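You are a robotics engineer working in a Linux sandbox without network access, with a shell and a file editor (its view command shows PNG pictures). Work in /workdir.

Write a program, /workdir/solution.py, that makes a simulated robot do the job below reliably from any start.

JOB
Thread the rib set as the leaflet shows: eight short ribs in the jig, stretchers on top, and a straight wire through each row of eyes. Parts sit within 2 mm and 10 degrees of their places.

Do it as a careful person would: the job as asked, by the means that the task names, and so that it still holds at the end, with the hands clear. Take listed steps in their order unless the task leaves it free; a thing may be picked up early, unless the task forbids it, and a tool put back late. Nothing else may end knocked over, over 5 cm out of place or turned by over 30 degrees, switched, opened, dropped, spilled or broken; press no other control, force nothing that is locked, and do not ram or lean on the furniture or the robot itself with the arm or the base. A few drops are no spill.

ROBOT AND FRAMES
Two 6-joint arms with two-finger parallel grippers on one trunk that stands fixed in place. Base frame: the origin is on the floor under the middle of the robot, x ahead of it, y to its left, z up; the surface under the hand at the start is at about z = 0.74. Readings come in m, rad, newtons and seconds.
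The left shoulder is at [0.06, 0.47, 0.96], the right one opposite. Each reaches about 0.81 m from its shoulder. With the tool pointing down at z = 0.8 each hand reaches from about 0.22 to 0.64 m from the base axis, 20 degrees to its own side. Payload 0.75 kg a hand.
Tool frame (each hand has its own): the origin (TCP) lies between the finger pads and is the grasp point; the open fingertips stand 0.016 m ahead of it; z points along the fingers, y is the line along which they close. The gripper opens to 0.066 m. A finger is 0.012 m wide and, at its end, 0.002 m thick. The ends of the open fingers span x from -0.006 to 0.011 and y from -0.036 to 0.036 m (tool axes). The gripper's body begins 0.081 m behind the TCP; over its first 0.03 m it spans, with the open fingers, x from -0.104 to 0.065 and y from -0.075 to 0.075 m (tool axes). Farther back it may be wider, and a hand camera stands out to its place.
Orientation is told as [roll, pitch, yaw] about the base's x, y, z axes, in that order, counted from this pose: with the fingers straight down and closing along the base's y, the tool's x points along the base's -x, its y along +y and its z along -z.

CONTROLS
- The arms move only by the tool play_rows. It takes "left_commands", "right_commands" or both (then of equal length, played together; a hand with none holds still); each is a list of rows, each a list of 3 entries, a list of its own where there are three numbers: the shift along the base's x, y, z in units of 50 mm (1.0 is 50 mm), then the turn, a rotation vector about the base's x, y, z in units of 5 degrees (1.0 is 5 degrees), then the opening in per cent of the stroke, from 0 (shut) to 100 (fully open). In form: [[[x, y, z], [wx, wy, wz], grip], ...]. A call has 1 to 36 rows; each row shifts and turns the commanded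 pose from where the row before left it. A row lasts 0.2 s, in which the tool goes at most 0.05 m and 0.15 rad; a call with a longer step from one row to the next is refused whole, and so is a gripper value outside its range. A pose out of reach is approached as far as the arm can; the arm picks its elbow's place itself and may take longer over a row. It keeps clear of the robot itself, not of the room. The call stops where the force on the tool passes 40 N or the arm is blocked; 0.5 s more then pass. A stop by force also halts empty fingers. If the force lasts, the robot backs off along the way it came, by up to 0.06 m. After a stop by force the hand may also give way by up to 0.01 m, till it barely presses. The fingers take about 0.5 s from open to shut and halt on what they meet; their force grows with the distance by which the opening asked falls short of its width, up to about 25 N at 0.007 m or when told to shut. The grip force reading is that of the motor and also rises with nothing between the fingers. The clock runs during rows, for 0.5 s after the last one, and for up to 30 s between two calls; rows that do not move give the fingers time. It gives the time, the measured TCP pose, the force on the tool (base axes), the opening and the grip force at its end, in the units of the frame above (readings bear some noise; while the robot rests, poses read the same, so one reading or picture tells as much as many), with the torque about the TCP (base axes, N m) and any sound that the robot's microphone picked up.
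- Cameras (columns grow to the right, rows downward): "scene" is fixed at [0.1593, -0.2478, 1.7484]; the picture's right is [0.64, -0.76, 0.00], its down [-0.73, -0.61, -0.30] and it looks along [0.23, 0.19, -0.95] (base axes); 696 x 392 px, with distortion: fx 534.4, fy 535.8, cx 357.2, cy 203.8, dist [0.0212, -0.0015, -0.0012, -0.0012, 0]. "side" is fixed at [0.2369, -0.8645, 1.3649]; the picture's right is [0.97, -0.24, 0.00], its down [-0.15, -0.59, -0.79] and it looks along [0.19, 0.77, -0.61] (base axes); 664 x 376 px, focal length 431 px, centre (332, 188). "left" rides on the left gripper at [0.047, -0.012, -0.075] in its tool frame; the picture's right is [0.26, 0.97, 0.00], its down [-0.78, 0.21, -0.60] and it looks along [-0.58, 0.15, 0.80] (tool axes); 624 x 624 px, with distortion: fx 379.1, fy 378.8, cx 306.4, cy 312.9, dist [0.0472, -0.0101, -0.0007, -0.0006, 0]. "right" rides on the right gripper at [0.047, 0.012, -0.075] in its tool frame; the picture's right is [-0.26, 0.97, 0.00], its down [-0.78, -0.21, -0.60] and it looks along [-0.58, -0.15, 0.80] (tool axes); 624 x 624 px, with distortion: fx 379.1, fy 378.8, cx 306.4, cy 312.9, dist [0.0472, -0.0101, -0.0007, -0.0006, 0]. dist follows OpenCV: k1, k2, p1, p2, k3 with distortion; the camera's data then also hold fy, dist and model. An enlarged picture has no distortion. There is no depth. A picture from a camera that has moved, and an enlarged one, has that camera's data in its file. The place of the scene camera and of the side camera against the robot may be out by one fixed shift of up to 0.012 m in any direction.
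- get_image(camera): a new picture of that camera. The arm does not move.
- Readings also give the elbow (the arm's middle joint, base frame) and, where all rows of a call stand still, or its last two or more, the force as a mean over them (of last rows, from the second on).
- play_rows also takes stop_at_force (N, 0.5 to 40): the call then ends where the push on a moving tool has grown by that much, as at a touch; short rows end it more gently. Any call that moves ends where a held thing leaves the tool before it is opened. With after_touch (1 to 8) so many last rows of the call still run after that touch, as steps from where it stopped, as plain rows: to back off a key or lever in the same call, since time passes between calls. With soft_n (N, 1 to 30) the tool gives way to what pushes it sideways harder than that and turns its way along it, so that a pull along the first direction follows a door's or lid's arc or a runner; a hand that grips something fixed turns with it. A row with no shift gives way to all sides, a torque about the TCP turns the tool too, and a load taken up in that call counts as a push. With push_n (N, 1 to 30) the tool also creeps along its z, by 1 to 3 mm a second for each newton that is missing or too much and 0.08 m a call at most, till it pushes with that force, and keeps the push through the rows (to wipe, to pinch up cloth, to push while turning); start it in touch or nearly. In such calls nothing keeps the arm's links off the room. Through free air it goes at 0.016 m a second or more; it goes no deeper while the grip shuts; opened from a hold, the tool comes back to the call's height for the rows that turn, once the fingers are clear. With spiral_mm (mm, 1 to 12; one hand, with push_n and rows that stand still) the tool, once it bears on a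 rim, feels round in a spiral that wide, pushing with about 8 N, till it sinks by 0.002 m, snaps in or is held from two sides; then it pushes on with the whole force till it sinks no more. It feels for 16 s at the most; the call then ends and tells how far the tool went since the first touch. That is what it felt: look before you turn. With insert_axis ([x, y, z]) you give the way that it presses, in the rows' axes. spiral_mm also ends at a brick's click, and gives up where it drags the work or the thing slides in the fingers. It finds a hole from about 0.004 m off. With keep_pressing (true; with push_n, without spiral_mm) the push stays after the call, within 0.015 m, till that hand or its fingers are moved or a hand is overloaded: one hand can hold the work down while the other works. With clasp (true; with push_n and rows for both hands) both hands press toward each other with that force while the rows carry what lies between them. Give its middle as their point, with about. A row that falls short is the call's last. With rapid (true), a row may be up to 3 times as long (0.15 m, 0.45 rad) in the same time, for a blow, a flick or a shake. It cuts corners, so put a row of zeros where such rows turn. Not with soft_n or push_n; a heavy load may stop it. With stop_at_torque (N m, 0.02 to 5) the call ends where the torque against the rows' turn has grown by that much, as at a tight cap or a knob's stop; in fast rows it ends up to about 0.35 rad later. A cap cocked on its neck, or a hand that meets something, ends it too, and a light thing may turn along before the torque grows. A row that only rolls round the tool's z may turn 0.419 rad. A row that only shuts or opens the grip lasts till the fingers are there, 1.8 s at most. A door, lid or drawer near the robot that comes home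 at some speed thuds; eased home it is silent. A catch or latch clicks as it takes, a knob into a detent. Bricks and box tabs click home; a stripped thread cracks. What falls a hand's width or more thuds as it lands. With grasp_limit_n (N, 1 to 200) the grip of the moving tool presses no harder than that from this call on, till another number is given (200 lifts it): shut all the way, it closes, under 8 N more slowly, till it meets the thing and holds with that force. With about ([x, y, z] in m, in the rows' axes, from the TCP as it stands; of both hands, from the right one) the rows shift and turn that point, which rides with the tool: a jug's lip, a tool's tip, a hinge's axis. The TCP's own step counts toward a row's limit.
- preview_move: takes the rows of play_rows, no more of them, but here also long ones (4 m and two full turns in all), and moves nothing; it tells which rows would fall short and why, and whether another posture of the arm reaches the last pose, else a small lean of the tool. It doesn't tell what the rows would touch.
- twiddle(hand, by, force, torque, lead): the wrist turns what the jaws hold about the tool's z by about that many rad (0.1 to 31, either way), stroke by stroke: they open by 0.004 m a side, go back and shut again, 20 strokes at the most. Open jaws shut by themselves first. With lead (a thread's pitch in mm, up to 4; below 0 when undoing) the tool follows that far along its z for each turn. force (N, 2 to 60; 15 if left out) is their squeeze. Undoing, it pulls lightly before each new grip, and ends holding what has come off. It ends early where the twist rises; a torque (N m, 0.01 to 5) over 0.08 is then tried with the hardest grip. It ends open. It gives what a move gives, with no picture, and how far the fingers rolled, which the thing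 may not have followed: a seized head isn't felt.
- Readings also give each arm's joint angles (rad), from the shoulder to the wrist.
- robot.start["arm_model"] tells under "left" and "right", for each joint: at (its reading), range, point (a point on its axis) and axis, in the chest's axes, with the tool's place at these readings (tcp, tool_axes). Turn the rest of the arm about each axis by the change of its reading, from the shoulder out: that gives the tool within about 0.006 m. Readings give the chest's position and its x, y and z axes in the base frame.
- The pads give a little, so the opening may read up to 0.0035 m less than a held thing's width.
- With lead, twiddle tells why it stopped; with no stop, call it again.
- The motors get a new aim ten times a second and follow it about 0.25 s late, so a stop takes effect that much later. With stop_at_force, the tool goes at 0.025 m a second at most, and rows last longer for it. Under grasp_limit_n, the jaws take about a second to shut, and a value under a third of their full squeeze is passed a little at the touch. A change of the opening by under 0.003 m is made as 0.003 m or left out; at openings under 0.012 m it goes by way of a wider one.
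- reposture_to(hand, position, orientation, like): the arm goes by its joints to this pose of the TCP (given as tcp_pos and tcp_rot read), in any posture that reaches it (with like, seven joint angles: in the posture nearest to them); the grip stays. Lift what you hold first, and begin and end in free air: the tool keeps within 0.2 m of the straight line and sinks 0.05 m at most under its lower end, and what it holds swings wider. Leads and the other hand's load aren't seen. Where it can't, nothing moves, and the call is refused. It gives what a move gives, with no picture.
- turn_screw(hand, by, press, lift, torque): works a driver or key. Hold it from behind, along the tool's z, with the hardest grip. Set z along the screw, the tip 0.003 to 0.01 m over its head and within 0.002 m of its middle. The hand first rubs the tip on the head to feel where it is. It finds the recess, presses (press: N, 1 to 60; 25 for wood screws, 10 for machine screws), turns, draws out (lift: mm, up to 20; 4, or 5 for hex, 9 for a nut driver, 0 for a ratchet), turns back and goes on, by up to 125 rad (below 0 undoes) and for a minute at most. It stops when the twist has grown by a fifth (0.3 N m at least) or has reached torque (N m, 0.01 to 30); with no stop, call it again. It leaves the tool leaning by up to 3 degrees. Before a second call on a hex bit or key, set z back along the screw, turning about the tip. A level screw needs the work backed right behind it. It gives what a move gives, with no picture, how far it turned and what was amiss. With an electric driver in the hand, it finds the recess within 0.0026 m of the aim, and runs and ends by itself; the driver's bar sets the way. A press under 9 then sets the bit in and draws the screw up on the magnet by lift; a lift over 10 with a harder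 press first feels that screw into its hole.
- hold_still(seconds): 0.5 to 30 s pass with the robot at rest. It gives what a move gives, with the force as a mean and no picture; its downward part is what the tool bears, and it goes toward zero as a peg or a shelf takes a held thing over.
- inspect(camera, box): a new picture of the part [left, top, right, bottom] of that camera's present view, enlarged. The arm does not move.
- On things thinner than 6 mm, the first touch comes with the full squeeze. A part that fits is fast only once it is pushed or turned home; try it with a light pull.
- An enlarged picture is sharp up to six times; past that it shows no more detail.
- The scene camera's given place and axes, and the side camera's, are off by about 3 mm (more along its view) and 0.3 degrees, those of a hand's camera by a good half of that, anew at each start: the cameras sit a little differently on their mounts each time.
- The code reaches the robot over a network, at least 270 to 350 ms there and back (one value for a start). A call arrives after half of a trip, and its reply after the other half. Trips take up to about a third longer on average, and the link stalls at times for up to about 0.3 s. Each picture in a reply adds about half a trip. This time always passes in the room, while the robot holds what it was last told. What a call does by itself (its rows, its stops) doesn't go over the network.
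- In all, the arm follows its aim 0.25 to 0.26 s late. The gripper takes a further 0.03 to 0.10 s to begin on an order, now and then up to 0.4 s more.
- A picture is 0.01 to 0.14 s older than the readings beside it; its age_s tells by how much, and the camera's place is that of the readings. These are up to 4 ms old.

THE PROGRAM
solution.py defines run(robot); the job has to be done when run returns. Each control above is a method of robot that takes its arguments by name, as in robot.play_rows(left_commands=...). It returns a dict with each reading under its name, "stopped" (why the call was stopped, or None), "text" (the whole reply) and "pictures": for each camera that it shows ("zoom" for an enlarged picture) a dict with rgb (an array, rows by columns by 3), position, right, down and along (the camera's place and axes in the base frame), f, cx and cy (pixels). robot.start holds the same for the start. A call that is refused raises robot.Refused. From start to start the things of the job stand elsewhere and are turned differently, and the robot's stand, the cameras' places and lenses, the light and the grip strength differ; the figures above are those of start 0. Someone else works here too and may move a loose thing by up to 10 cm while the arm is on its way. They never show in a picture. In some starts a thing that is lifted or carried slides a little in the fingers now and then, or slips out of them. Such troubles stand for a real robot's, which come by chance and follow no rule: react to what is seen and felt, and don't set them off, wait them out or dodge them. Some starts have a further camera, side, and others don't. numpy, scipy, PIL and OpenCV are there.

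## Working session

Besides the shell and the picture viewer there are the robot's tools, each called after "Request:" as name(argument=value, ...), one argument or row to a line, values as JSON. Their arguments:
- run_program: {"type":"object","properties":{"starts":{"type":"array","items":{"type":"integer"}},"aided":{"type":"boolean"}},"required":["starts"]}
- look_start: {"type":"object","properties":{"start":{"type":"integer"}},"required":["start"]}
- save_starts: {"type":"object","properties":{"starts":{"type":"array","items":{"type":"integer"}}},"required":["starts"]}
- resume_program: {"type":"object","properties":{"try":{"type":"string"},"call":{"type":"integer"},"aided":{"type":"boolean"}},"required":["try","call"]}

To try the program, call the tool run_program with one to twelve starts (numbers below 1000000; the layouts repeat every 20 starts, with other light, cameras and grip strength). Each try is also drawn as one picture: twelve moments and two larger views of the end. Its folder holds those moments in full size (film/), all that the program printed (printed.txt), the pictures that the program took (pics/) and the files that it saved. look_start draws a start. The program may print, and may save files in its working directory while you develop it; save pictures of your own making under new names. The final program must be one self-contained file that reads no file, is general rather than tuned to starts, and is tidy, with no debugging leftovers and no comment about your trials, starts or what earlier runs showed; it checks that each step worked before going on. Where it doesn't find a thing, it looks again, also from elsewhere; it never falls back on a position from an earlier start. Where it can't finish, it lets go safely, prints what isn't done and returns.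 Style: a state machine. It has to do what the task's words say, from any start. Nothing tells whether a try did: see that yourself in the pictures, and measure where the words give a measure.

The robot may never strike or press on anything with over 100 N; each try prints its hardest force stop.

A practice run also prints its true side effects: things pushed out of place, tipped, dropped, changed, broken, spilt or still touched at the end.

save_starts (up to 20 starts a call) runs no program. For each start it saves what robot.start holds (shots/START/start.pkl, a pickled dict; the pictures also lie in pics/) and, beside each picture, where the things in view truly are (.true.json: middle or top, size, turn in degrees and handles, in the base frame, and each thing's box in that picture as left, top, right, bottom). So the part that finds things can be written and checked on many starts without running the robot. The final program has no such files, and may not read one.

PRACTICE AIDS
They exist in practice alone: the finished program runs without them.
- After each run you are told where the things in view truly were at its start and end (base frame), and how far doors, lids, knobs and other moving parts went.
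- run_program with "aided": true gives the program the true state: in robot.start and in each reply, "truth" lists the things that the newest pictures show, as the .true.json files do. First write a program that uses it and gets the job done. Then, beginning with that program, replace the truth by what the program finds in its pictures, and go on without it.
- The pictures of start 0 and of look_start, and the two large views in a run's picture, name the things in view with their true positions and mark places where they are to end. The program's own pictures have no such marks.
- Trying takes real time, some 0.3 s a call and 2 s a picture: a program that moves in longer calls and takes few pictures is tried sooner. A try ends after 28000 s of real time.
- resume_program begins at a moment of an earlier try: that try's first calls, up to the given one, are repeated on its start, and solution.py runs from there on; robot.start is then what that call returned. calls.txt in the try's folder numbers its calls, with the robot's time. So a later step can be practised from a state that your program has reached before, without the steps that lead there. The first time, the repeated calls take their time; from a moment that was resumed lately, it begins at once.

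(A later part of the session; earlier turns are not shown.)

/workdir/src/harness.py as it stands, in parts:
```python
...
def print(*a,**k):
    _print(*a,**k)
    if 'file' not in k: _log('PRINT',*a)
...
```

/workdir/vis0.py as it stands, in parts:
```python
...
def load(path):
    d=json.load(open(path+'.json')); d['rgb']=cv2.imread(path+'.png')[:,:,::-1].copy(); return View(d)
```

View /workdir/runs/018_start1012/film.png

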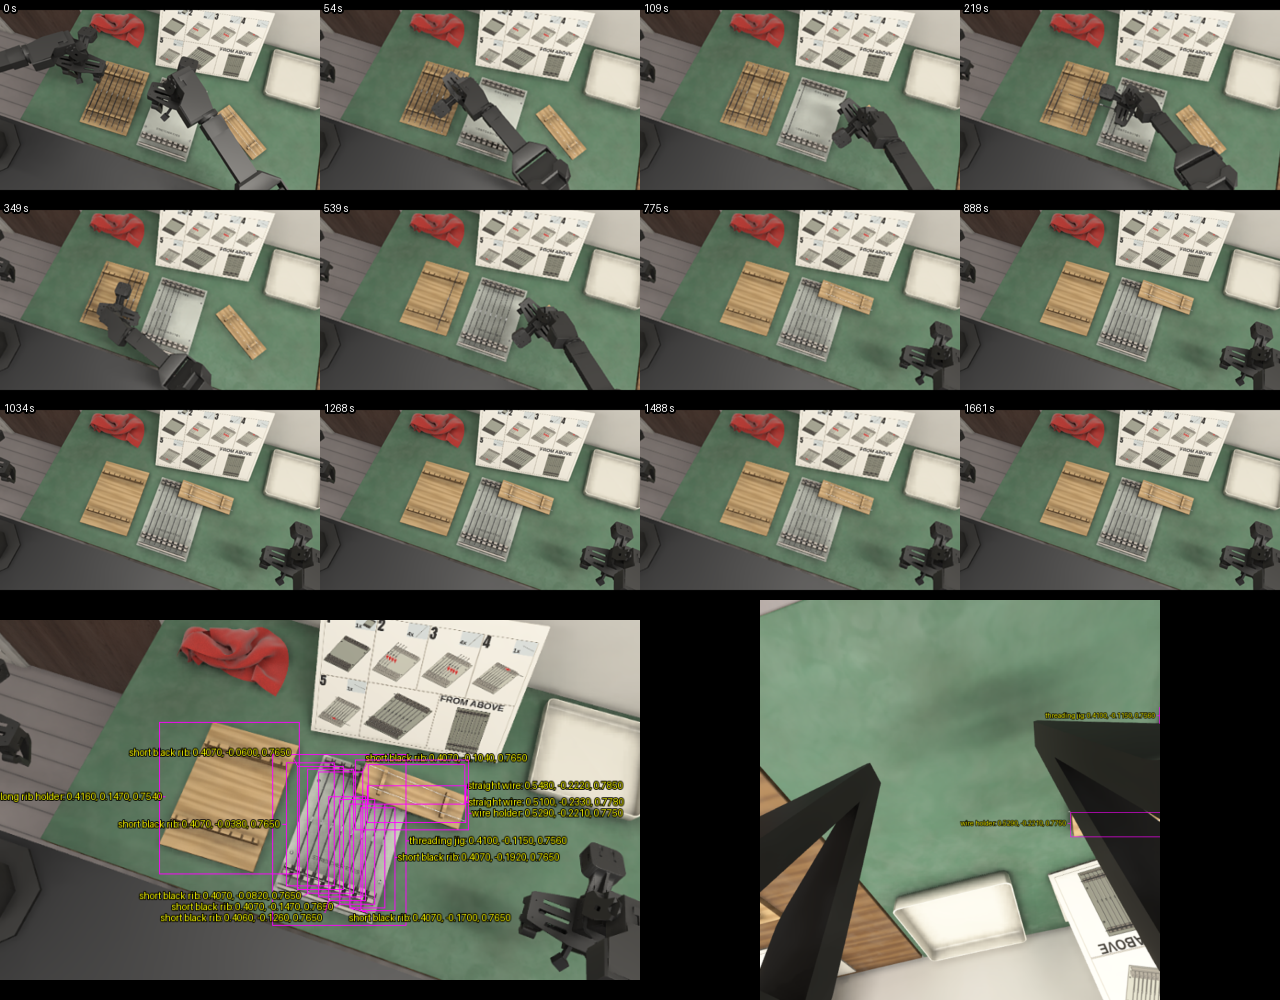

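```bash
cd /workdir; ls runs/018_start1012/pics | grep png | tr '\n' ' ' | cut -c1-3000; echo; grep -v "play_rows$\|get_image$" runs/018_start1012/calls.txt | head; cat replay.py | head -60; cat sim.py | head -120
```

```text
000_left.png 000_right.png 000_scene.png 000_side.png 005_left.png 010_right.png 015_left.png 020_right.png 024_left.png 028_left.png 033_left.png 038_left.png 044_left.png 049_right.png 053_left.png 057_left.png 062_left.png 065_left.png 070_left.png 074_right.png 078_left.png 082_left.png 089_right.png 092_right.png 095_right.png 102_right.png 107_right.png 111_right.png 115_left.png 118_left.png 122_left.png 128_right.png 130_right.png 133_right.png 140_right.png 146_right.png 150_right.png 154_left.png 158_right.png 161_right.png 166_right.png 170_right.png 174_right.png 178_left.png 180_left.png 183_left.png 189_right.png 191_right.png 194_right.png 201_right.png 206_right.png 211_right.png 214_left.png 216_left.png 219_left.png 226_right.png 228_right.png 231_right.png 238_right.png 242_right.png 247_right.png 250_left.png 253_right.png 257_right.png 261_right.png 264_right.png 268_right.png 272_left.png 274_left.png 277_right.png 279_right.png 281_right.png 284_right.png 287_right.png 295_left.png 299_right.png 301_right.png 303_scene.png 304_side.png 306_right.png 309_right.png 313_left.png 318_right.png 321_right.png 323_right.png 326_left.png 329_right.png 333_left.png 335_scene.png 336_side.png 338_right.png 340_right.png 343_left.png 346_right.png 348_right.png 352_left.png 354_left.png 356_left.png 359_right.png 361_right.png 365_scene.png 366_side.png 368_right.png 371_right.png 375_left.png 378_right.png 380_right.png 383_right.png 386_left.png 389_right.png 391_right.png 393_scene.png 394_side.png 396_right.png 398_right.png 401_left.png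 403_left.png 406_right.png 408_right.png 412_scene.png 413_side.png 415_right.png 418_right.png 422_left.png 425_right.png 427_right.png 429_right.png 433_left.png 436_right.png 441_left.png 443_scene.png 444_side.png 446_right.png 449_left.png 451_left.png 454_right.png 456_right.png 458_right.png 461_left.png 464_left.png 466_left.png 468_scene.png 469_side.png 471_right.png 473_right.png 476_left.png 478_left.png 481_right.png 484_right.png 486_scene.png 487_side.png 489_right.png 491_right.png 494_left.png 497_right.png 499_right.png 501_right.png 504_left.png 507_right.png 511_left.png 513_scene.png 514_side.png 516_right.png 519_left.png 521_left.png 523_left.png 526_right.png 528_right.png 531_scene.png 532_side.png 534_right.png 537_right.png 541_left.png 544_right.png 546_right.png 548_right.png 551_left.png 554_right.png 558_left.png 560_scene.png 561_side.png 563_right.png 566_left.png 568_left.png 571_right.png 573_right.png 575_right.png 578_left.png 581_right.png 583_right.png 586_scene.png 587_side.png 589_right.png 591_right.png 594_left.png 597_right.png 599_right.png 601_right.png 604_left.png 607_right.png 

"""Offline replay of a recorded try with that try's own solution.py; returns module and events."""
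import sys,os,glob,pickle,json,importlib.util,cv2,numpy as np
def loadpic(path):
    d=json.load(open(path+'.json')); d['rgb']=cv2.imread(path+'.png')[:,:,::-1].copy(); return d
class End(BaseException): pass
class Fake:
    class Refused(Exception): pass
    def __init__(s,run):
        s.dir=f'/workdir/runs/{run}'; s.start,s.calls=pickle.load(open(s.dir+'/calls.pkl','rb')); s.n=0
        files=sorted(f[:-4] for f in glob.glob(s.dir+'/pics/*.png'))
        files.sort(key=lambda f:int(os.path.basename(f).split('_')[0]))
        s.start=dict(s.start,pictures={f.split('_')[-1]:loadpic(f) for f in files if os.path.basename(f).startswith('000_')})
        s.files=[f for f in files if not os.path.basename(f).startswith('000_')]
        s.picof={}; k=0
        for n,(fn,_,rep) in enumerate(s.calls,1):
            if rep.get('pictures'): s.picof[n]=s.files[k] if k<len(s.files) else None; k+=1
    def __getattr__(s,name):
        def call(**k):
            if s.n>=len(s.calls): raise End()
            fn,kk,rep=s.calls[s.n]; s.n+=1
            if fn!=name: print('diverged at',s.n,fn,name); raise End()
            if rep.get('pictures'): rep=dict(rep,pictures={c:loadpic(s.picof[s.n]) for c in rep['pictures']})
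            return rep
        return call
def module(path):
    spec=importlib.util.spec_from_file_location('m',path); m=importlib.util.module_from_spec(spec); spec.loader.exec_module(m); return m
"""Kinematic dry run (no vision): checks plans and paths on all layouts."""
from dv import *
import main
def truth(n):
    out={}
    for cam in ('scene','left','right','side'):
        if not os.path.exists(f'shots/{n}/pics/000_{cam}.true.json'): continue
        t=json.load(open(f'shots/{n}/pics/000_{cam}.true.json')); L=t if isinstance(t,list) else t.get('things',t)
        for x in L: out[x['name']]=x
    return out
VAN=Bench.vantage; WW=Job.watch_wire; ARC=Arm.arc; TIMED=Arm.timed
class Rob:
    class Refused(Exception): pass
    def __init__(s,start): s.start=start; s.rows=0
def setup(n,moves={}):
    start=pickle.load(open(f'shots/{n}/start.pkl','rb')); T=truth(n); rob=Rob(start); job=Job(rob); notes=[]
    for th,nm in zip((job.jig,job.rack,job.wire_rack),('threading jig','long rib holder','wire holder')):
        x=T.get(nm) or dict(centre=np.array(T['threading jig']['centre'])+[0,-.3,0],yaw=-90); d=moves.get(th.name,(0,0,0))
        th.rest=shift(x['centre'][0]*1e3+d[0],x['centre'][1]*1e3+d[1],TABLE)@turn('z',d[2]+x['yaw']+(90 if th is not job.wire_rack else 0)); th.wander=100
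    job.ribs=[Rib(job.rack,shift(0,y,RACK_SEAT)@turn('z',180*(k in(2,5)))) for k,y in enumerate(RACK_SLOTS)]
    worst={'room':9,'low':999}
    def drive(s,rows,free):
        rob.rows+=len(rows); s.tool=s._end; s.joints=s.solve(s.tool)
    def tm(s,tools,pace):
        p=TIMED(s,tools,pace); s._end=tools[-1]; rm=s.room(*tools); worst['room']=min(worst['room'],rm); rm<-.03 and notes.append(('ROOM',np.round(min(map(s.solve,tools),key=lambda q:s.room(s.chain(q)[0])),2))); worst['dq']=max(worst.get('dq',0),np.abs(np.diff(p,axis=0)).max()); return p
    def arc(s,g):
        r=ARC(s,g)
        if len(r)>30: notes.append('via')
        return r
    Arm.timed=tm; Arm.drive=drive; Arm.arc=arc
    def grip(s,o): s.opening=o; s.width=max(o,1.8)
    Arm.grip=grip; Arm.view=lambda s,p=None:type('V',(),dict(arm=s,joints=s.joints,place=s.tool@s.mount,hidden=[]))()
    def sight(s,t,v): s.add(t,v.arm,v.joints,t.rest,spread(.2,.002)); return inverse(v.place)@t.rest
    Atlas.sight=sight; Part.fit=lambda *a:1; Rib.find=Wire.find=classmethod(lambda c,t,s,v:c(t,s)); Part.fit_along=lambda *a:True; Bench.inspect_load=lambda s,a:a.view()
    Bench.guesses=lambda s,t:iter([1])
    def van(s,arms,thing,spots,targets):
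        arm,rel=VAN(s,arms,thing,spots,targets); c=(rel@arm.mount)[:3,3]
        k=int(np.argmin([np.linalg.norm(c-p) for p in spots]))
        x='%s%s%d:%.2f/%.2f'%(arm.name[0],thing.name[0],k,s.ease(arm,thing,rel),arm.sees(rel,targets).mean())
        if x not in notes: notes.append(x)
        return arm,rel
    Bench.vantage=van
    def ww(s,arm):
        try: WW(s,arm)
        except AttributeError: pass
        if s.overhang()<5: s.part.place=wire_seat(s.row)
        return True
    Job.watch_wire=ww
    return job,rob,notes,worst
def dry(n,moves={}):
    job,rob,notes,worst=setup(n,moves); nm='survey'
    try:
        job.overviews(job.jig,job.arms); job.overviews(job.rack,[job.left])
        state=job.choose; job.survey=lambda:(job.finish if all(job.threaded) else job.take_wire)
        while state:
            nm=state.__name__; state=state()
            if nm=='pass_rib': notes.append('H')
    except Trouble as e: notes.append((nm,str(e)))
    print(n,moves or '','rows',rob.rows,'room %.2f dq %.2f'%(worst['room'],worst['dq']),*notes,flush=True)
if __name__=='__main__':
    for n in map(int,sys.argv[1:]): dry(n)
```

```bash
cd /workdir && python3 - <<'E'
import glob,cv2,numpy as np,json
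ns=['277_right','279_right','281_right','284_right','287_right','295_left']
ims=[]
for n in ns:
    im=cv2.imread(f'runs/018_start1012/pics/{n}.png'); im=np.clip(255*(im/255.)**.75,0,255).astype(np.uint8)
    cv2.putText(im,n,(8,26),0,.8,(0,255,255),2); ims.append(im)
    print(n,json.load(open(f'runs/018_start1012/pics/{n}.json'))['position'])
cv2.imwrite('tmp/m.png',np.vstack([np.hstack(ims[:3]),np.hstack(ims[3:])]))
E
sed -n 240,275p runs/018_start1012/calls.txt | tr '\n' ';'
```

```text
277_right [0.4101, -0.2907, 0.9663]
279_right [0.4936, -0.5146, 0.9652]
281_right [0.352, -0.3266, 0.9678]
284_right [0.4239, -0.3634, 0.9062]
287_right [0.4151, -0.3752, 0.8545]
295_left [0.4169, 0.0589, 0.9693]
240 636.9 s play_rows;241 639.8 s play_rows;242 640.1 s get_image;243 642.1 s play_rows;244 644.0 s play_rows;245 651.6 s play_rows;246 652.7 s play_rows;247 654.7 s play_rows;248 659.3 s play_rows;249 665.7 s play_rows;250 666.0 s get_image;251 672.9 s play_rows;252 679.4 s play_rows;253 679.9 s get_image;254 686.2 s play_rows;255 686.5 s get_image;256 690.6 s play_rows;257 691.0 s get_image;258 691.5 s get_image;259 695.1 s play_rows;260 695.4 s get_image;261 704.1 s play_rows;262 705.5 s play_rows;263 705.8 s get_image;264 714.4 s play_rows;265 715.9 s play_rows;266 719.3 s play_rows;267 719.6 s get_image;268 723.8 s play_rows;269 731.9 s play_rows;270 733.7 s play_rows;271 734.0 s get_image;272 742.9 s play_rows;273 744.8 s play_rows;274 745.1 s get_image;275 750.5 s play_rows;
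```

View /workdir/tmp/m.png

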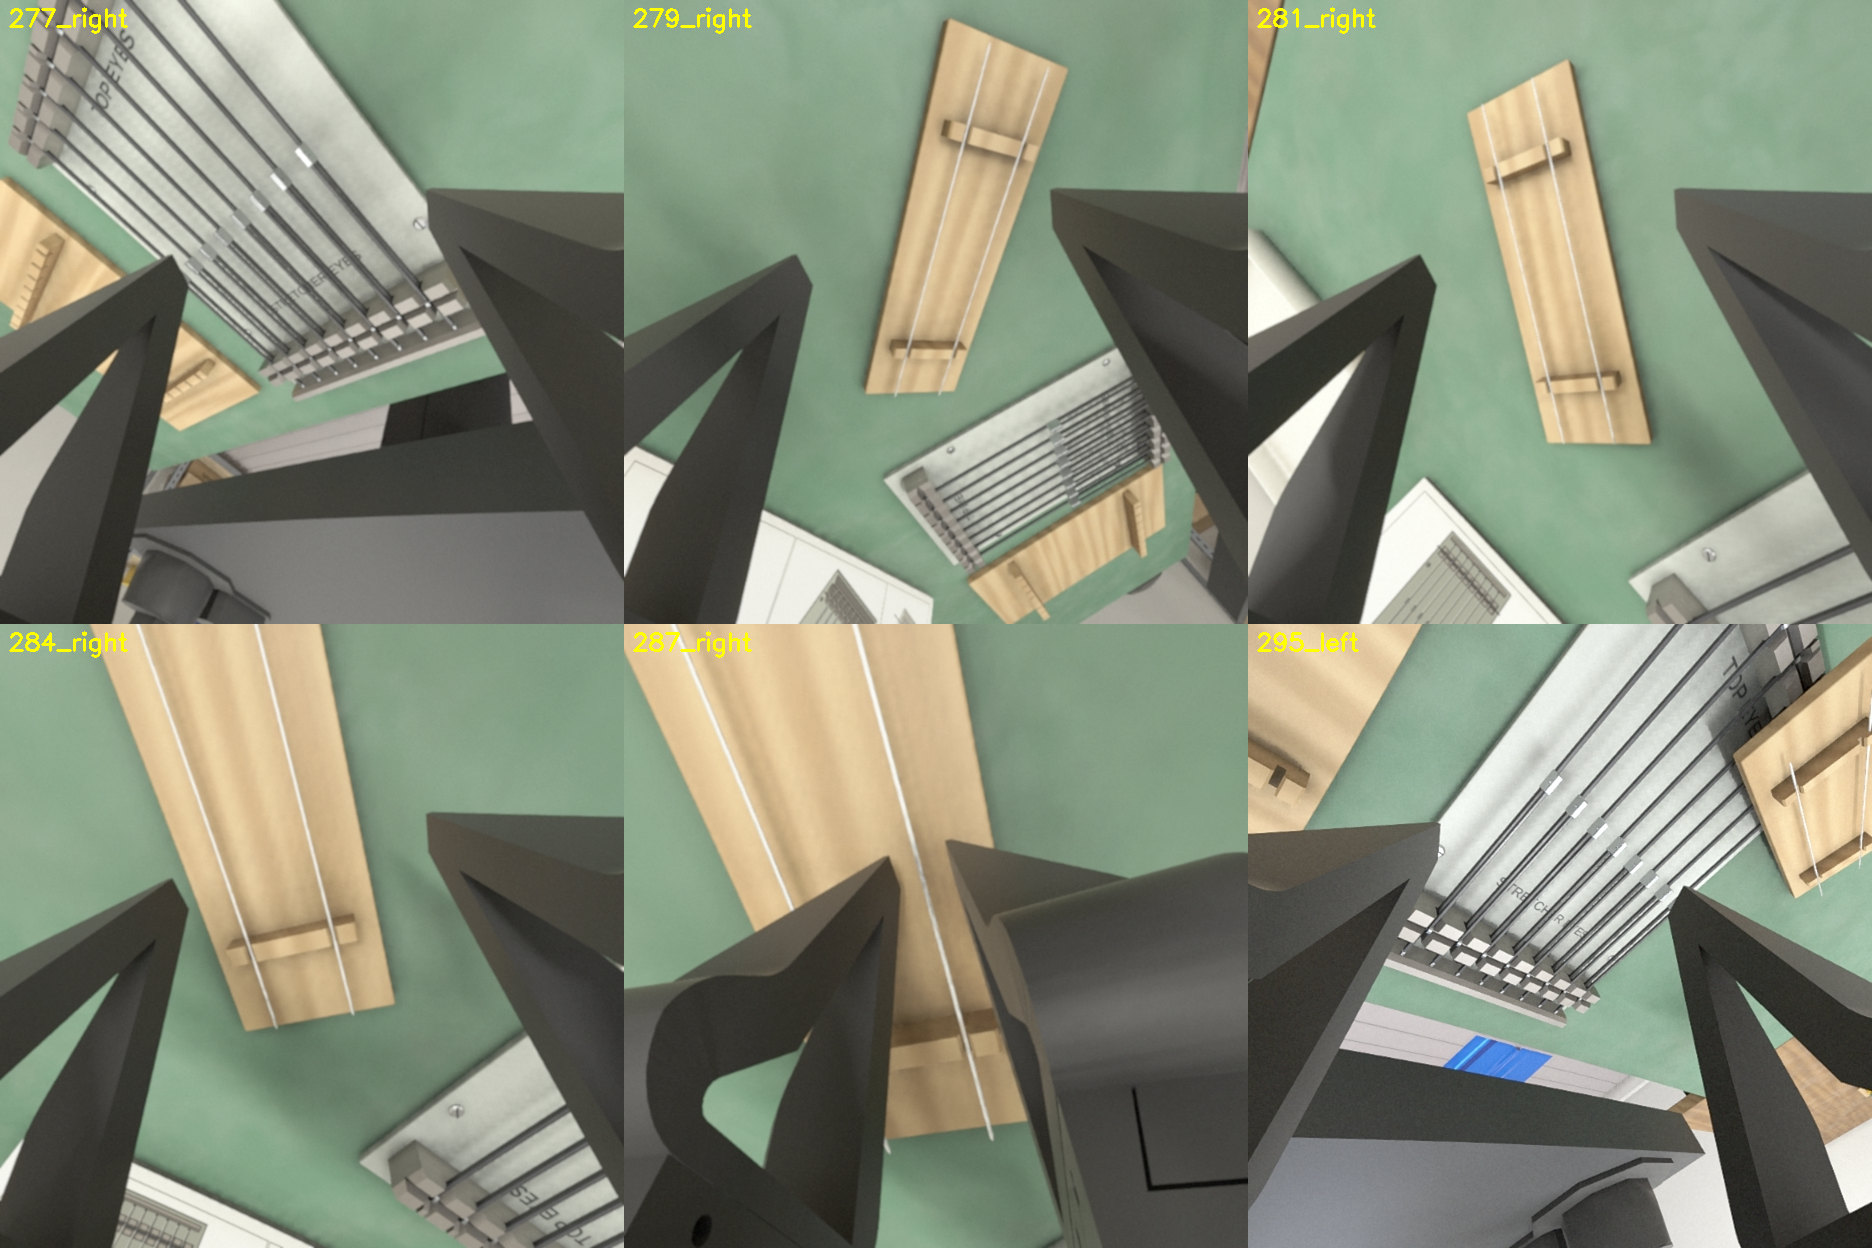

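```bash
cd /workdir && cat > solution.py <<'E'
def show(tag, r):
    print(tag, r["right_tcp_pos"], r["right_tcp_rot"], "w", r["right_gripper_width"], "ff", r["right_finger_force"], "F", r["right_contact_force"], r.get("stopped"))
    for t in r.get("truth") or []:
        if "wire" in t["name"]:
            print("   ", {k: v for k, v in t.items() if k != "box"})

def run(robot):
    show("start", robot.start)
    r = robot.get_image(camera="right")
    show("right", r)
    robot.inspect(camera="right", box=[230, 330, 430, 530])
    r = robot.get_image(camera="side")
    show("side", r)
E
```

```text
(no output)
```

Request:
resume_program(
  try="018_start1012",
  call=243,
  aided=true,
)

```text
start 1012: the program crashed; ended at 643 s after 1 calls; force stops 0; side effects: set lace1 is still touched; picture: runs/019_start1012/film.png
truly, at the start (base frame, m): threading jig middle [0.41, -0.115, 0.756], turned -90.0 degrees; short black rib middle [0.411, 0.232, 0.764], turned -88.0 degrees; short black rib middle [0.411, 0.208, 0.764], turned -88.0 degrees; short black rib middle [0.419, 0.184, 0.764], turned 92.0 degrees; short black rib middle [0.413, 0.16, 0.764], turned -88.0 degrees; short black rib middle [0.413, 0.136, 0.764], turned -88.0 degrees; short black rib middle [0.421, 0.112, 0.764], turned 92.0 degrees; short black rib middle [0.415, 0.088, 0.764], turned -88.0 degrees; short black rib middle [0.416, 0.064, 0.764], turned -88.0 degrees; straight wire middle [0.455, -0.405, 0.759], turned -126.0 degrees; straight wire middle [0.426, -0.384, 0.759], turned -126.0 degrees; long rib holder middle [0.417, 0.148, 0.754], turned -88.0 degrees; wire holder middle [0.441, -0.394, 0.75], turned -126.0 degrees; red cloth middle [0.743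, 0.295, 0.761], its own corners [[0.692, 0.401, 0.755], [0.747, 0.332, 0.741], [0.676, 0.147, 0.741], [0.78, 0.347, 0.741]], 27% lying open
truly, at the end (base frame, m): threading jig middle [0.41, -0.115, 0.756], turned -90.0 degrees; short black rib middle [0.407, -0.147, 0.765], turned -90.0 degrees; short black rib middle [0.407, -0.103, 0.765], turned -90.0 degrees; short black rib middle [0.407, -0.082, 0.765], turned -90.0 degrees; short black rib middle [0.407, -0.038, 0.765], turned -90.0 degrees; short black rib middle [0.407, -0.06, 0.765], turned -90.0 degrees; short black rib middle [0.407, -0.169, 0.765], turned -90.0 degrees; short black rib middle [0.406, -0.191, 0.765], turned -90.0 degrees; short black rib middle [0.407, -0.126, 0.765], turned -90.0 degrees; straight wire middle [0.456, -0.405, 0.759], turned -125.0 degrees; straight wire middle [0.426, -0.383, 0.758], turned -127.0 degrees; wire holder middle [0.442, -0.395, 0.75], turned -125.0 degrees; rib set leaflet middle [0.74, -0.157, 0.873], turned -82.0 degrees; white tray middle [0.745, -0.565, 0.755], turned -90.0 degrees; long rib holder middle [0.416, 0.147, 0.754], turned -88.0 degrees
start [0.442, -0.3645, 0.7705] [-0.058, 0.286, 0.986] w 0.0003 ff 17.9 F [-0.3, 1.1, 2.0] None
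    {'name': 'straight wire', 'centre': [0.457, -0.405, 0.759], 'size': [0.22, 0.001, 0.001], 'yaw': -125.0, 'tilt': 4, 'foot_top_z': [0.758, 0.759]}
    {'name': 'straight wire', 'centre': [0.426, -0.383, 0.758], 'size': [0.22, 0.001, 0.001], 'yaw': -127.0, 'tilt': 24, 'foot_top_z': [0.757, 0.759]}
    {'name': 'wire holder', 'centre': [0.442, -0.395, 0.75], 'size': [0.23, 0.075, 0.021], 'yaw': -125.0, 'tilt': 0, 'foot_top_z': [0.74, 0.761]}
Traceback (most recent call last):
  File "solution.py", line 10, in run
    show("right", r)
    ~~~~^^^^^^^^^^^^
  File "solution.py", line 2, in show
    print(tag, r["right_tcp_pos"], r["right_tcp_rot"], "w", r["right_gripper_width"], "ff", r["right_finger_force"], "F", r["right_contact_force"], r.get("stopped"))
               ~^^^^^^^^^^^^^^^^^
KeyError: 'right_tcp_pos'
```

Request:
resume_program(
  try="018_start1012",
  call=244,
  aided=true,
)

```text
start 1012: the program crashed; ended at 645 s after 1 calls; force stops 0; side effects: set lace1 is still touched; picture: runs/020_start1012/film.png
truly, at the start (base frame, m): threading jig middle [0.41, -0.115, 0.756], turned -90.0 degrees; short black rib middle [0.411, 0.232, 0.764], turned -88.0 degrees; short black rib middle [0.411, 0.208, 0.764], turned -88.0 degrees; short black rib middle [0.419, 0.184, 0.764], turned 92.0 degrees; short black rib middle [0.413, 0.16, 0.764], turned -88.0 degrees; short black rib middle [0.413, 0.136, 0.764], turned -88.0 degrees; short black rib middle [0.421, 0.112, 0.764], turned 92.0 degrees; short black rib middle [0.415, 0.088, 0.764], turned -88.0 degrees; short black rib middle [0.416, 0.064, 0.764], turned -88.0 degrees; straight wire middle [0.455, -0.405, 0.759], turned -126.0 degrees; straight wire middle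 [0.426, -0.384, 0.759], turned -126.0 degrees; long rib holder middle [0.417, 0.148, 0.754], turned -88.0 degrees; wire holder middle [0.441, -0.394, 0.75], turned -126.0 degrees; red cloth middle [0.743, 0.295, 0.761], its own corners [[0.692, 0.401, 0.755], [0.747, 0.332, 0.741], [0.676, 0.147, 0.741], [0.78, 0.347, 0.741]], 27% lying open
truly, at the end (base frame, m): threading jig middle [0.41, -0.115, 0.756], turned -90.0 degrees; short black rib middle [0.407, -0.147, 0.765], turned -90.0 degrees; short black rib middle [0.407, -0.103, 0.765], turned -90.0 degrees; short black rib middle [0.407, -0.082, 0.765], turned -90.0 degrees; short black rib middle [0.407, -0.038, 0.765], turned -90.0 degrees; short black rib middle [0.407, -0.06, 0.765], turned -90.0 degrees; short black rib middle [0.407, -0.169, 0.765], turned -90.0 degrees; short black rib middle [0.406, -0.191, 0.765], turned -90.0 degrees; short black rib middle [0.407, -0.126, 0.765], turned -90.0 degrees; straight wire middle [0.456, -0.405, 0.763], turned -125.0 degrees; straight wire middle [0.426, -0.384, 0.772], turned -126.0 degrees; wire holder middle [0.44, -0.393, 0.759], turned -124.0 degrees; rib set leaflet middle [0.74, -0.157, 0.873], turned -82.0 degrees; white tray middle [0.745, -0.565, 0.755], turned -90.0 degrees; long rib holder middle [0.416, 0.147, 0.754], turned -88.0 degrees
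start [0.442, -0.3648, 0.7841] [-0.056, 0.293, 0.988] w 0.0 ff 17.4 F [-0.2, 0.2, -3.2] None
    {'name': 'straight wire', 'centre': [0.456, -0.405, 0.763], 'size': [0.22, 0.001, 0.001], 'yaw': -125.0, 'tilt': 9, 'foot_top_z': [0.762, 0.763]}
    {'name': 'straight wire', 'centre': [0.426, -0.384, 0.772], 'size': [0.22, 0.001, 0.001], 'yaw': -126.0, 'tilt': 32, 'foot_top_z': [0.77, 0.773]}
    {'name': 'wire holder', 'centre': [0.44, -0.394, 0.759], 'size': [0.23, 0.075, 0.021], 'yaw': -124.0, 'tilt': 14, 'foot_top_z': [0.74, 0.779]}
Traceback (most recent call last):
  File "solution.py", line 10, in run
    show("right", r)
    ~~~~^^^^^^^^^^^^
  File "solution.py", line 2, in show
    print(tag, r["right_tcp_pos"], r["right_tcp_rot"], "w", r["right_gripper_width"], "ff", r["right_finger_force"], "F", r["right_contact_force"], r.get("stopped"))
               ~^^^^^^^^^^^^^^^^^
KeyError: 'right_tcp_pos'
```

```bash
cd /workdir && ls runs/019_start1012/pics runs/020_start1012/pics | tail -30; python3 - <<'E'
import glob,cv2,numpy as np,json
ps=['runs/018_start1012/pics/287_right.png']+[sorted(glob.glob(f'runs/{r}_start1012/pics/*right.png'))[-1] for r in ('019','020')]
print(ps)
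ims=[np.clip(255*(cv2.imread(p)/255.)**.75,0,255).astype(np.uint8) for p in ps]
cv2.imwrite('tmp/m.png',np.vstack([np.hstack(ims),np.hstack([cv2.resize(i[330:538,230:438],None,fx=3,fy=3,interpolation=cv2.INTER_CUBIC) for i in ims])]))
E
```

```text
runs/019_start1012/pics:
290_right.json
290_right.png

runs/020_start1012/pics:
292_right.json
292_right.png
['runs/018_start1012/pics/287_right.png', 'runs/019_start1012/pics/290_right.png', 'runs/020_start1012/pics/292_right.png']
```

View /workdir/tmp/m.png

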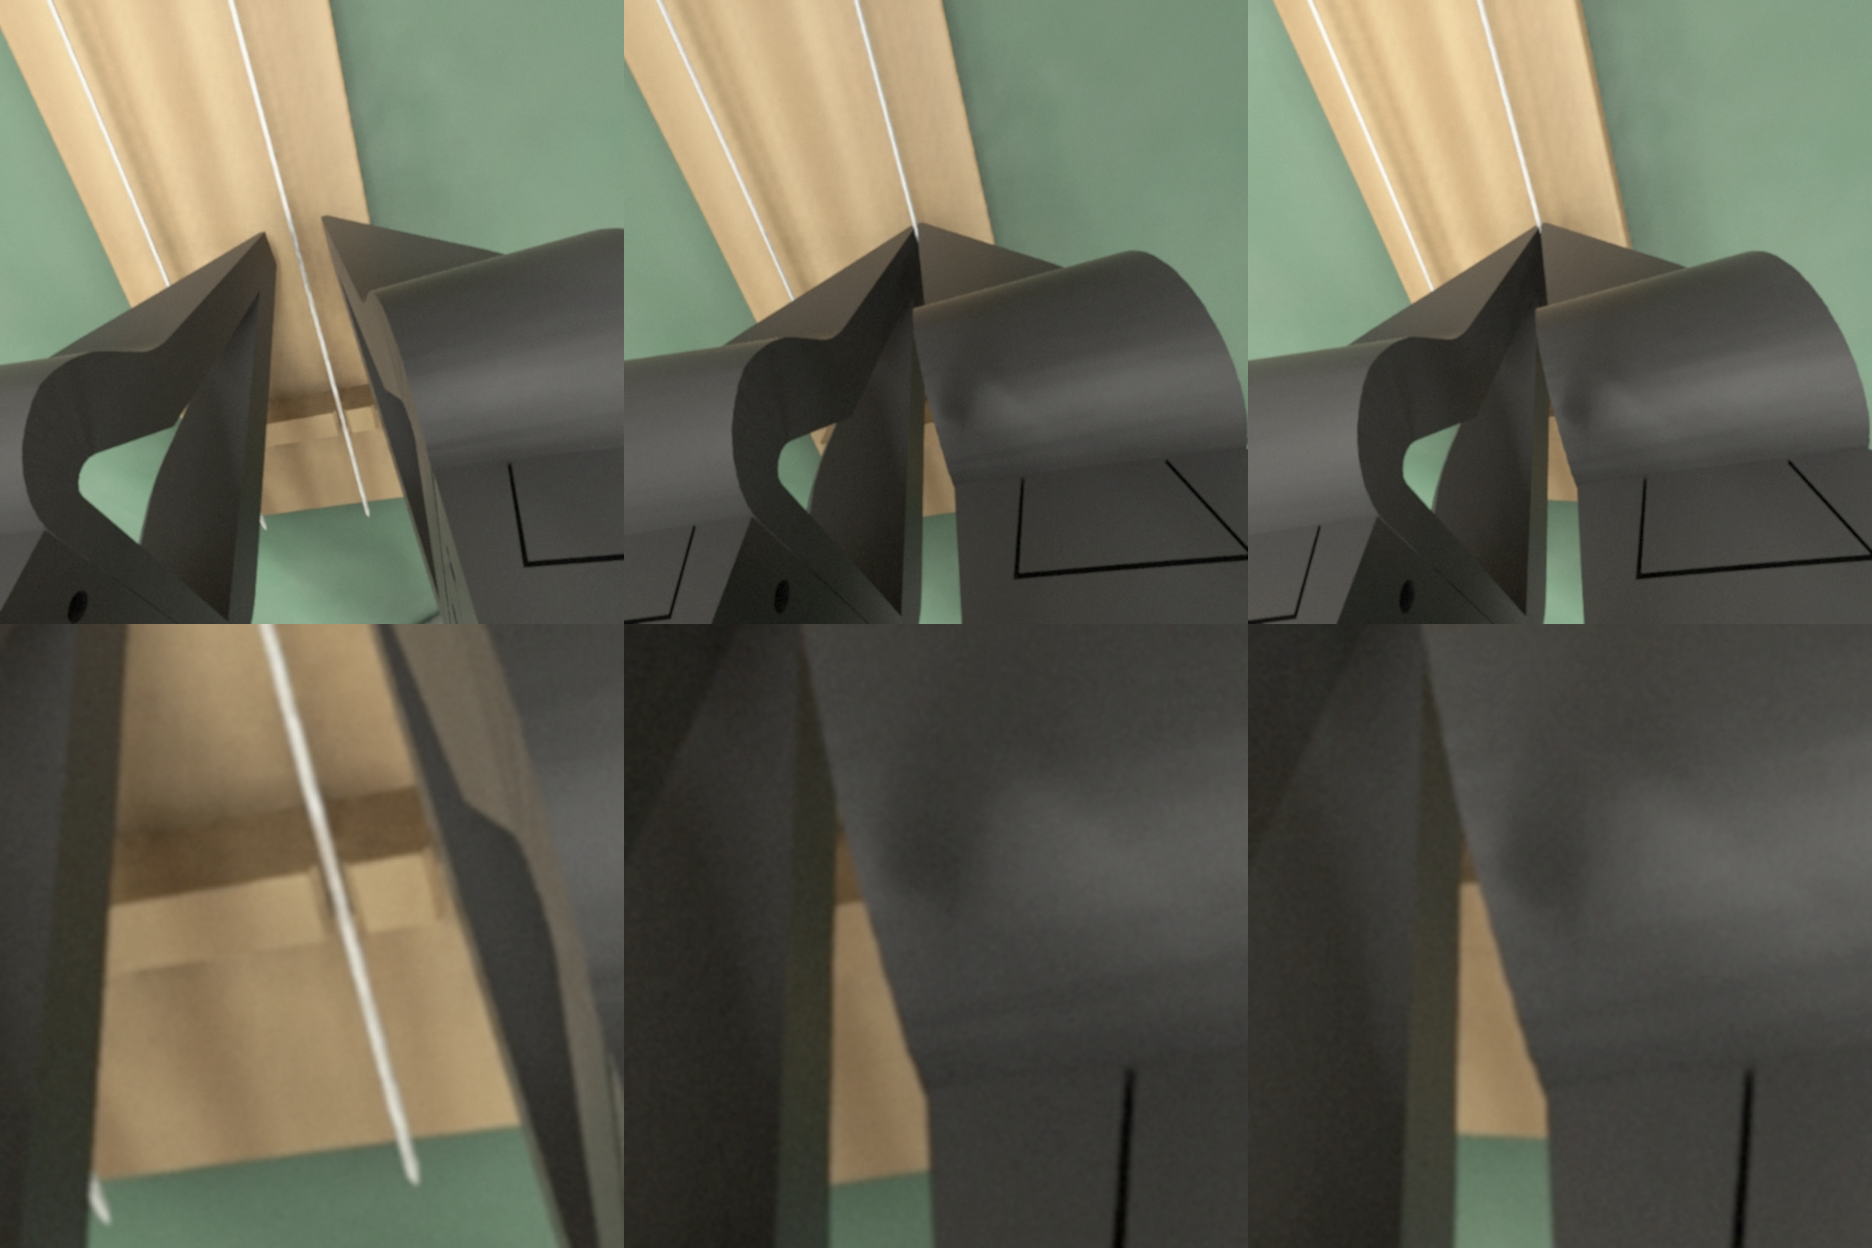

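```bash
cd /workdir && grep -A22 "STATE take_wire" runs/016_start60/log.txt | head -5 >/dev/null; awk '/STATE take_wire/{f=1} /STATE release_wire/{if(f)exit} f' runs/016_start60/log.txt | grep "rows\|STATE\|fit \|TRUTH" | cut -c1-170 | head -60; echo; grep -c "STATE take_wire" runs/01[0-6]*/log.txt | awk -F: '{s+=$2} END{print "wire picks",s}'; cat runs/018_start77154/printed.txt | head -3; ls runs/018_start77154/pics | grep png | tr '\n' ' ' | cut -c900-2000
```

```text
 229  623.7 STATE take_wire slot 7 [('r', -65, 35)] real 639
 230  629.8   rows r 19 w 66.0 ff 0.0 F [1.4, -0.7, 1.6] 
 231  629.8   fit 11 n 237 share 0.84 weak 0.76 [-2.82 -4.06 0.81 |-4.2 -1.7 3.8] sd [0.09 0.09 0.15 |2.4 2.3 1.2]
 232  638.0     TRUTH white tray [ 745. -565.  755.] -90.0 [230. 230.  30.]
 232  638.0   rows r 33 w 66.0 ff 0.0 F [-3.2, 0.2, 0.5] 
 233  638.0   fit 11 n 244 share 0.90 weak 0.83 [1.99 -1.08 1.43 |0.0 -0.3 -2.0] sd [0.08 0.08 0.15 |2.5 2.1 1.1]
 233  638.0   fit wire n 430 share 0.96 weak 0.94 [-0.00 -0.10 -0.22 |0.0 -0.8 1.1] sd [1.00 0.03 0.05 |10.0 0.8 0.5]
 233  638.0   fit wire n 430 share 0.94 weak 0.92 [0.00 -0.04 -0.09 |0.0 -2.8 0.7] sd [1.00 0.03 0.05 |10.0 0.8 0.5]
 234  646.5   rows r 33 w 66.0 ff 0.2 F [3.0, 1.5, -1.8] 
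 235  646.5   fit 11 n 171 share 0.96 weak 0.91 [-0.33 0.37 0.78 |-0.4 -1.2 -2.0] sd [0.09 0.05 0.16 |2.7 1.7 0.8]
 235  646.5   fit wire n 143 share 1.00 weak 1.00 [-0.00 -0.14 0.01 |0.0 -0.0 -0.3] sd [1.00 0.05 0.50 |60.0 3.0 0.7]
 236  648.6   rows r 1 w 14.6 ff 0.0 F [2.6, 1.9, -2.1] 
 237  651.5   rows r 10 w 14.6 ff 0.1 F [0.4, 0.1, 1.5] 
 238  651.5   fit 11 n 125 share 0.92 weak 0.70 [0.41 -0.38 -0.45 |0.7 -0.1 -1.0] sd [0.12 0.04 0.10 |2.6 1.1 1.0]
 238  651.5   fit wire n 143 share 0.98 weak 0.98 [-0.00 0.03 -0.00 |0.0 0.1 0.5] sd [1.00 0.07 0.50 |60.0 3.0 0.6]
 239  653.4   rows r 2 w 14.6 ff 0.0 F [-1.7, -0.7, -2.1] 
 240  655.1   rows r 1 w 0.0 ff 18.9 F [-0.9, -0.5, 0.3] 
 241  657.0     TRUTH straight wire [ 368. -392.  774.] -109.0 [220.   1.   1.]
 241  657.0   rows r 5 w 0.0 ff 18.7 F [-0.9, 0.3, -2.3] 
 241  657.0 STATE feed_wire slot 7 [('r', -65, 35)] real 669
 242  665.1     TRUTH straight wire [ 546. -210.  790.] 90.0 [220.   1.   1.]
 242  665.1   rows r 36 w 0.0 ff 18.5 F [0.4, -0.3, 1.0] 
 243  666.1     TRUTH straight wire [ 546. -210.  785.] 90.0 [220.   1.   1.]
 243  666.1   rows r 1 w 0.0 ff 18.3 F [0.2, 0.8, 1.6] 
 244  666.1   fit wire n 46 share 0.94 weak 0.94 [0.00 -0.04 -0.08 |0.0 -4.8 -0.0] sd [1.00 0.07 0.34 |2.0 15.4 1.0]
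 244  666.1   fit 98 n 224 share 0.78 weak 0.68 [-0.43 0.39 0.92 |-0.0 0.2 0.6] sd [0.07 0.10 0.49 |2.4 2.3 0.8]
 245  670.1     TRUTH straight wire [ 547. -314.  773.] 90.0 [220.   1.   1.]
 245  670.1   rows r 12 w 0.0 ff 18.6 F [-4.7, -0.8, 1.1] 
 246  670.1   fit wire n 46 share 0.98 weak 0.98 [-0.00 -0.04 -0.03 |-0.0 -2.3 -0.0] sd [1.00 0.07 0.34 |2.0 15.1 1.0]
 247  672.5     TRUTH straight wire [ 548. -313.  765.] 91.0 [220.   1.   1.]
 247  672.5   rows r 5 w 0.2 ff 19.3 F [-5.9, -0.3, 2.3] 
 248  674.2     TRUTH straight wire [ 543. -312.  767.] 89.0 [220.   1.   1.]
 248  674.2   rows r 4 w 0.2 ff 19.2 F [4.8, 0.3, -1.8] 
 249  675.9     TRUTH straight wire [ 545. -309.  765.] 90.0 [220.   1.   1.]
 249  675.9   rows r 4 w 0.2 ff 19.5 F [-5.5, -2.0, 1.2] 
 250  678.4     TRUTH straight wire [ 545. -291.  765.] 90.0 [220.   1.   1.]
 250  678.4   rows r 8 w 0.2 ff 19.1 F [-3.1, -1.7, 1.1] 
 251  681.0     TRUTH straight wire [ 545. -270.  765.] 90.0 [220.   1.   1.]
 251  681.0   rows r 9 w 0.2 ff 19.6 F [-5.1, -3.0, 1.3] 
 252  683.7     TRUTH straight wire [ 545. -248.  765.] 90.0 [220.   1.   1.]
 252  683.7   rows r 9 w 0.2 ff 19.0 F [-5.8, -3.1, 1.3] 
 253  686.4     TRUTH straight wire [ 545. -227.  764.] 90.0 [220.   1.   1.]
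 253  686.4   rows r 9 w 0.2 ff 19.4 F [-6.8, -2.7, 1.7] 
 254  689.1     TRUTH straight wire [ 545. -204.  764.] 90.0 [220.   1.   1.]
 254  689.1   rows r 9 w 0.2 ff 19.5 F [-3.7, -2.5, 1.4] 

wire picks 265
Setback: the left arm has no way to its goal.
Setback: the left arm has no way to its goal.
Setback: the left arm has no way to its goal.
right.png 273_right.png 277_right.png 280_right.png 285_right.png 288_left.png 290_left.png 294_right.png 296_right.png 298_right.png 300_right.png 303_right.png 307_right.png 309_right.png 322_right.png 324_right.png 336_right.png 339_left.png 342_left.png 344_left.png 347_right.png 349_right.png 354_left.png 362_left.png 365_right.png 368_left.png 373_left.png 376_right.png 379_left.png 384_right.png 388_left.png 390_left.png 392_left.png 395_right.png 397_right.png 402_left.png 410_right.png 413_left.png 415_left.png 419_left.png 423_right.png 426_left.png 428_left.png 432_right.png 434_right.png 444_left.png 447_right.png 450_left.png 453_left.png 456_right.png 459_right.png 464_left.png 467_right.png 470_left.png 472_left.png 475_right.png 478_right.png 483_left.png 485_left.png 487_left.png 489_left.png 493_left.png 
```

```bash
cd /workdir && cat > solution.py <<'E'
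import numpy as np
def show(tag, r):
    out = [tag.ljust(10), np.round(np.array(r["right_tcp_pos"]) * 1000), "t", r["time"], "w", r["right_gripper_width"], "ff", r["right_finger_force"], r.get("stopped") or ""]
    for t in r.get("truth") or []:
        if "wire" in t["name"]:
            out += ["|", [round(v * 1000) for v in t["centre"]], t["yaw"], t["tilt"], [round(v * 1000) for v in t["foot_top_z"]]]
    print(*out)

def run(robot):
    def go(tag, d, g, n=1, lim=3, w=(0, 0, 0)):
        r = robot.play_rows(right_commands=[[(np.array(d) / 50 / n).tolist(), (np.array(w) / 5 / n).tolist(), g]] * n, grasp_limit_n=lim)
        show(tag, r)
    robot.get_image(camera="right")
    go("still", (0, 0, 0), 0)
    go("open", (0, 0, 0), 23)
    go("still", (0, 0, 0), 23, 5)
    robot.get_image(camera="right")
    go("up", (0, 0, 40), 23, 5)
    go("wide", (0, 0, 0), 100)
    robot.get_image(camera="right")
    go("narrow", (0, 0, 0), 23)
    go("down", (0, 0, -40), 23, 8)
    go("soft", (0, 0, 0), 0.5, 1, 200)
    go("lift", (0, 0, 14), 0.5, 4, 200)
    go("shut", (0, 0, 0), 0)
    go("lower", (0, 0, -14), 0, 4)
    go("open", (0, 0, 0), 23)
E
```

```text
(no output)
```

Request:
resume_program(
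  try="018_start1012",
  call=243,
  aided=true,
)

```text
start 1012: the program ran to its end; ended at 665 s after 15 calls; force stops 0; side effects: none; picture: runs/021_start1012/film.png
truly, at the start (base frame, m): threading jig middle [0.41, -0.115, 0.756], turned -90.0 degrees; short black rib middle [0.411, 0.232, 0.764], turned -88.0 degrees; short black rib middle [0.411, 0.208, 0.764], turned -88.0 degrees; short black rib middle [0.419, 0.184, 0.764], turned 92.0 degrees; short black rib middle [0.413, 0.16, 0.764], turned -88.0 degrees; short black rib middle [0.413, 0.136, 0.764], turned -88.0 degrees; short black rib middle [0.421, 0.112, 0.764], turned 92.0 degrees; short black rib middle [0.415, 0.088, 0.764], turned -88.0 degrees; short black rib middle [0.416, 0.064, 0.764], turned -88.0 degrees; straight wire middle [0.455, -0.405, 0.759], turned -126.0 degrees; straight wire middle [0.426, -0.384, 0.759], turned -126.0 degrees; long rib holder middle [0.417, 0.148, 0.754], turned -88.0 degrees; wire holder middle [0.441, -0.394, 0.75], turned -126.0 degrees; red cloth middle [0.743, 0.295, 0.761], its own corners [[0.692, 0.401, 0.755], [0.747, 0.332, 0.741], [0.676, 0.147, 0.741], [0.78, 0.347, 0.741]], 27% lying open
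truly, at the end (base frame, m): threading jig middle [0.41, -0.115, 0.756], turned -90.0 degrees; short black rib middle [0.407, -0.147, 0.765], turned -90.0 degrees; short black rib middle [0.407, -0.103, 0.765], turned -90.0 degrees; short black rib middle [0.407, -0.082, 0.765], turned -90.0 degrees; short black rib middle [0.407, -0.038, 0.765], turned -90.0 degrees; short black rib middle [0.407, -0.06, 0.765], turned -90.0 degrees; short black rib middle [0.407, -0.169, 0.765], turned -90.0 degrees; short black rib middle [0.406, -0.191, 0.765], turned -90.0 degrees; short black rib middle [0.407, -0.126, 0.765], turned -90.0 degrees; straight wire middle [0.457, -0.406, 0.759], turned -125.0 degrees; straight wire middle [0.426, -0.384, 0.758], turned -127.0 degrees; wire holder middle [0.442, -0.396, 0.75], turned -125.0 degrees; rib set leaflet middle [0.74, -0.157, 0.873], turned -82.0 degrees; white tray middle [0.745, -0.565, 0.755], turned -90.0 degrees; long rib holder middle [0.416, 0.147, 0.754], turned -88.0 degrees
still      [ 442. -364.  770.] t 643.6 w 0.0003 ff 18.1  | [456, -405, 759] -125.0 23 [758, 759] | [426, -383, 758] -127.0 24 [757, 759] | [442, -395, 750] -125.0 0 [740, 761]
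open       [ 442. -365.  770.] t 644.9 w 0.0153 ff 0.0  | [456, -405, 759] -125.0 23 [758, 759] | [425, -383, 758] -126.0 21 [757, 759] | [442, -395, 750] -125.0 0 [740, 761]
still      [ 442. -365.  770.] t 646.9 w 0.0153 ff 0.1  | [456, -405, 759] -125.0 23 [758, 759] | [425, -383, 758] -127.0 21 [757, 759] | [442, -395, 750] -125.0 0 [740, 761]
up         [ 436. -367.  801.] t 649.2 w 0.0153 ff 0.1  | [456, -405, 759] -125.0 23 [758, 759] | [425, -383, 758] -127.0 21 [757, 759] | [442, -395, 750] -125.0 0 [740, 761]
wide       [ 437. -367.  801.] t 650.7 w 0.0654 ff 0.1  | [456, -405, 759] -125.0 23 [758, 759] | [425, -383, 758] -127.0 21 [757, 759] | [442, -395, 750] -125.0 0 [740, 761]
narrow     [ 438. -367.  803.] t 655.5 w 0.0165 ff 0.1  | [456, -405, 759] -125.0 23 [758, 759] | [425, -383, 758] -127.0 21 [757, 759] | [442, -395, 750] -125.0 0 [740, 761]
down       [ 443. -365.  772.] t 658.0 w 0.0165 ff 0.0  | [456, -405, 759] -125.0 23 [758, 759] | [425, -383, 758] -127.0 21 [757, 759] | [442, -395, 750] -125.0 0 [740, 761]
soft       [ 443. -365.  772.] t 659.2 w 0.0 ff 32.2  | [457, -406, 759] -125.0 23 [758, 759] | [426, -384, 758] -127.0 18 [757, 759] | [443, -395, 750] -125.0 0 [740, 761]
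lift       [ 439. -366.  776.] t 660.8 w 0.0 ff 32.7  | [453, -407, 760] -125.0 19 [759, 761] | [423, -385, 762] -127.0 22 [761, 763] | [439, -397, 753] -125.0 4 [740, 766]
shut       [ 439. -367.  776.] t 661.9 w 0.0 ff 32.8  | [453, -407, 760] -125.0 19 [759, 761] | [423, -386, 762] -126.0 22 [761, 763] | [439, -397, 753] -125.0 4 [740, 766]
lower      [ 442. -365.  772.] t 663.5 w 0.0 ff 32.7  | [457, -406, 759] -125.0 23 [758, 759] | [426, -384, 758] -126.0 18 [757, 759] | [442, -396, 750] -125.0 0 [740, 761]
open       [ 443. -365.  772.] t 664.8 w 0.015 ff 0.1  | [457, -406, 759] -125.0 23 [758, 759] | [426, -384, 758] -127.0 19 [757, 759] | [442, -396, 750] -125.0 0 [740, 761]
```

```bash
cd /workdir && ls runs/021_start1012/pics; python3 - <<'E'
import glob,cv2,numpy as np,json
ps=sorted(glob.glob('runs/021_start1012/pics/*right.png'))[-2:]
ims=[np.clip(255*(cv2.imread(p)/255.)**.75,0,255).astype(np.uint8) for p in ps]
cv2.imwrite('tmp/m.png',np.hstack([cv2.resize(i,None,fx=1.5,fy=1.5,interpolation=cv2.INTER_CUBIC) for i in ims]))
E
```

```text
291_right.json
291_right.png
295_right.json
295_right.png
298_right.json
298_right.png
```

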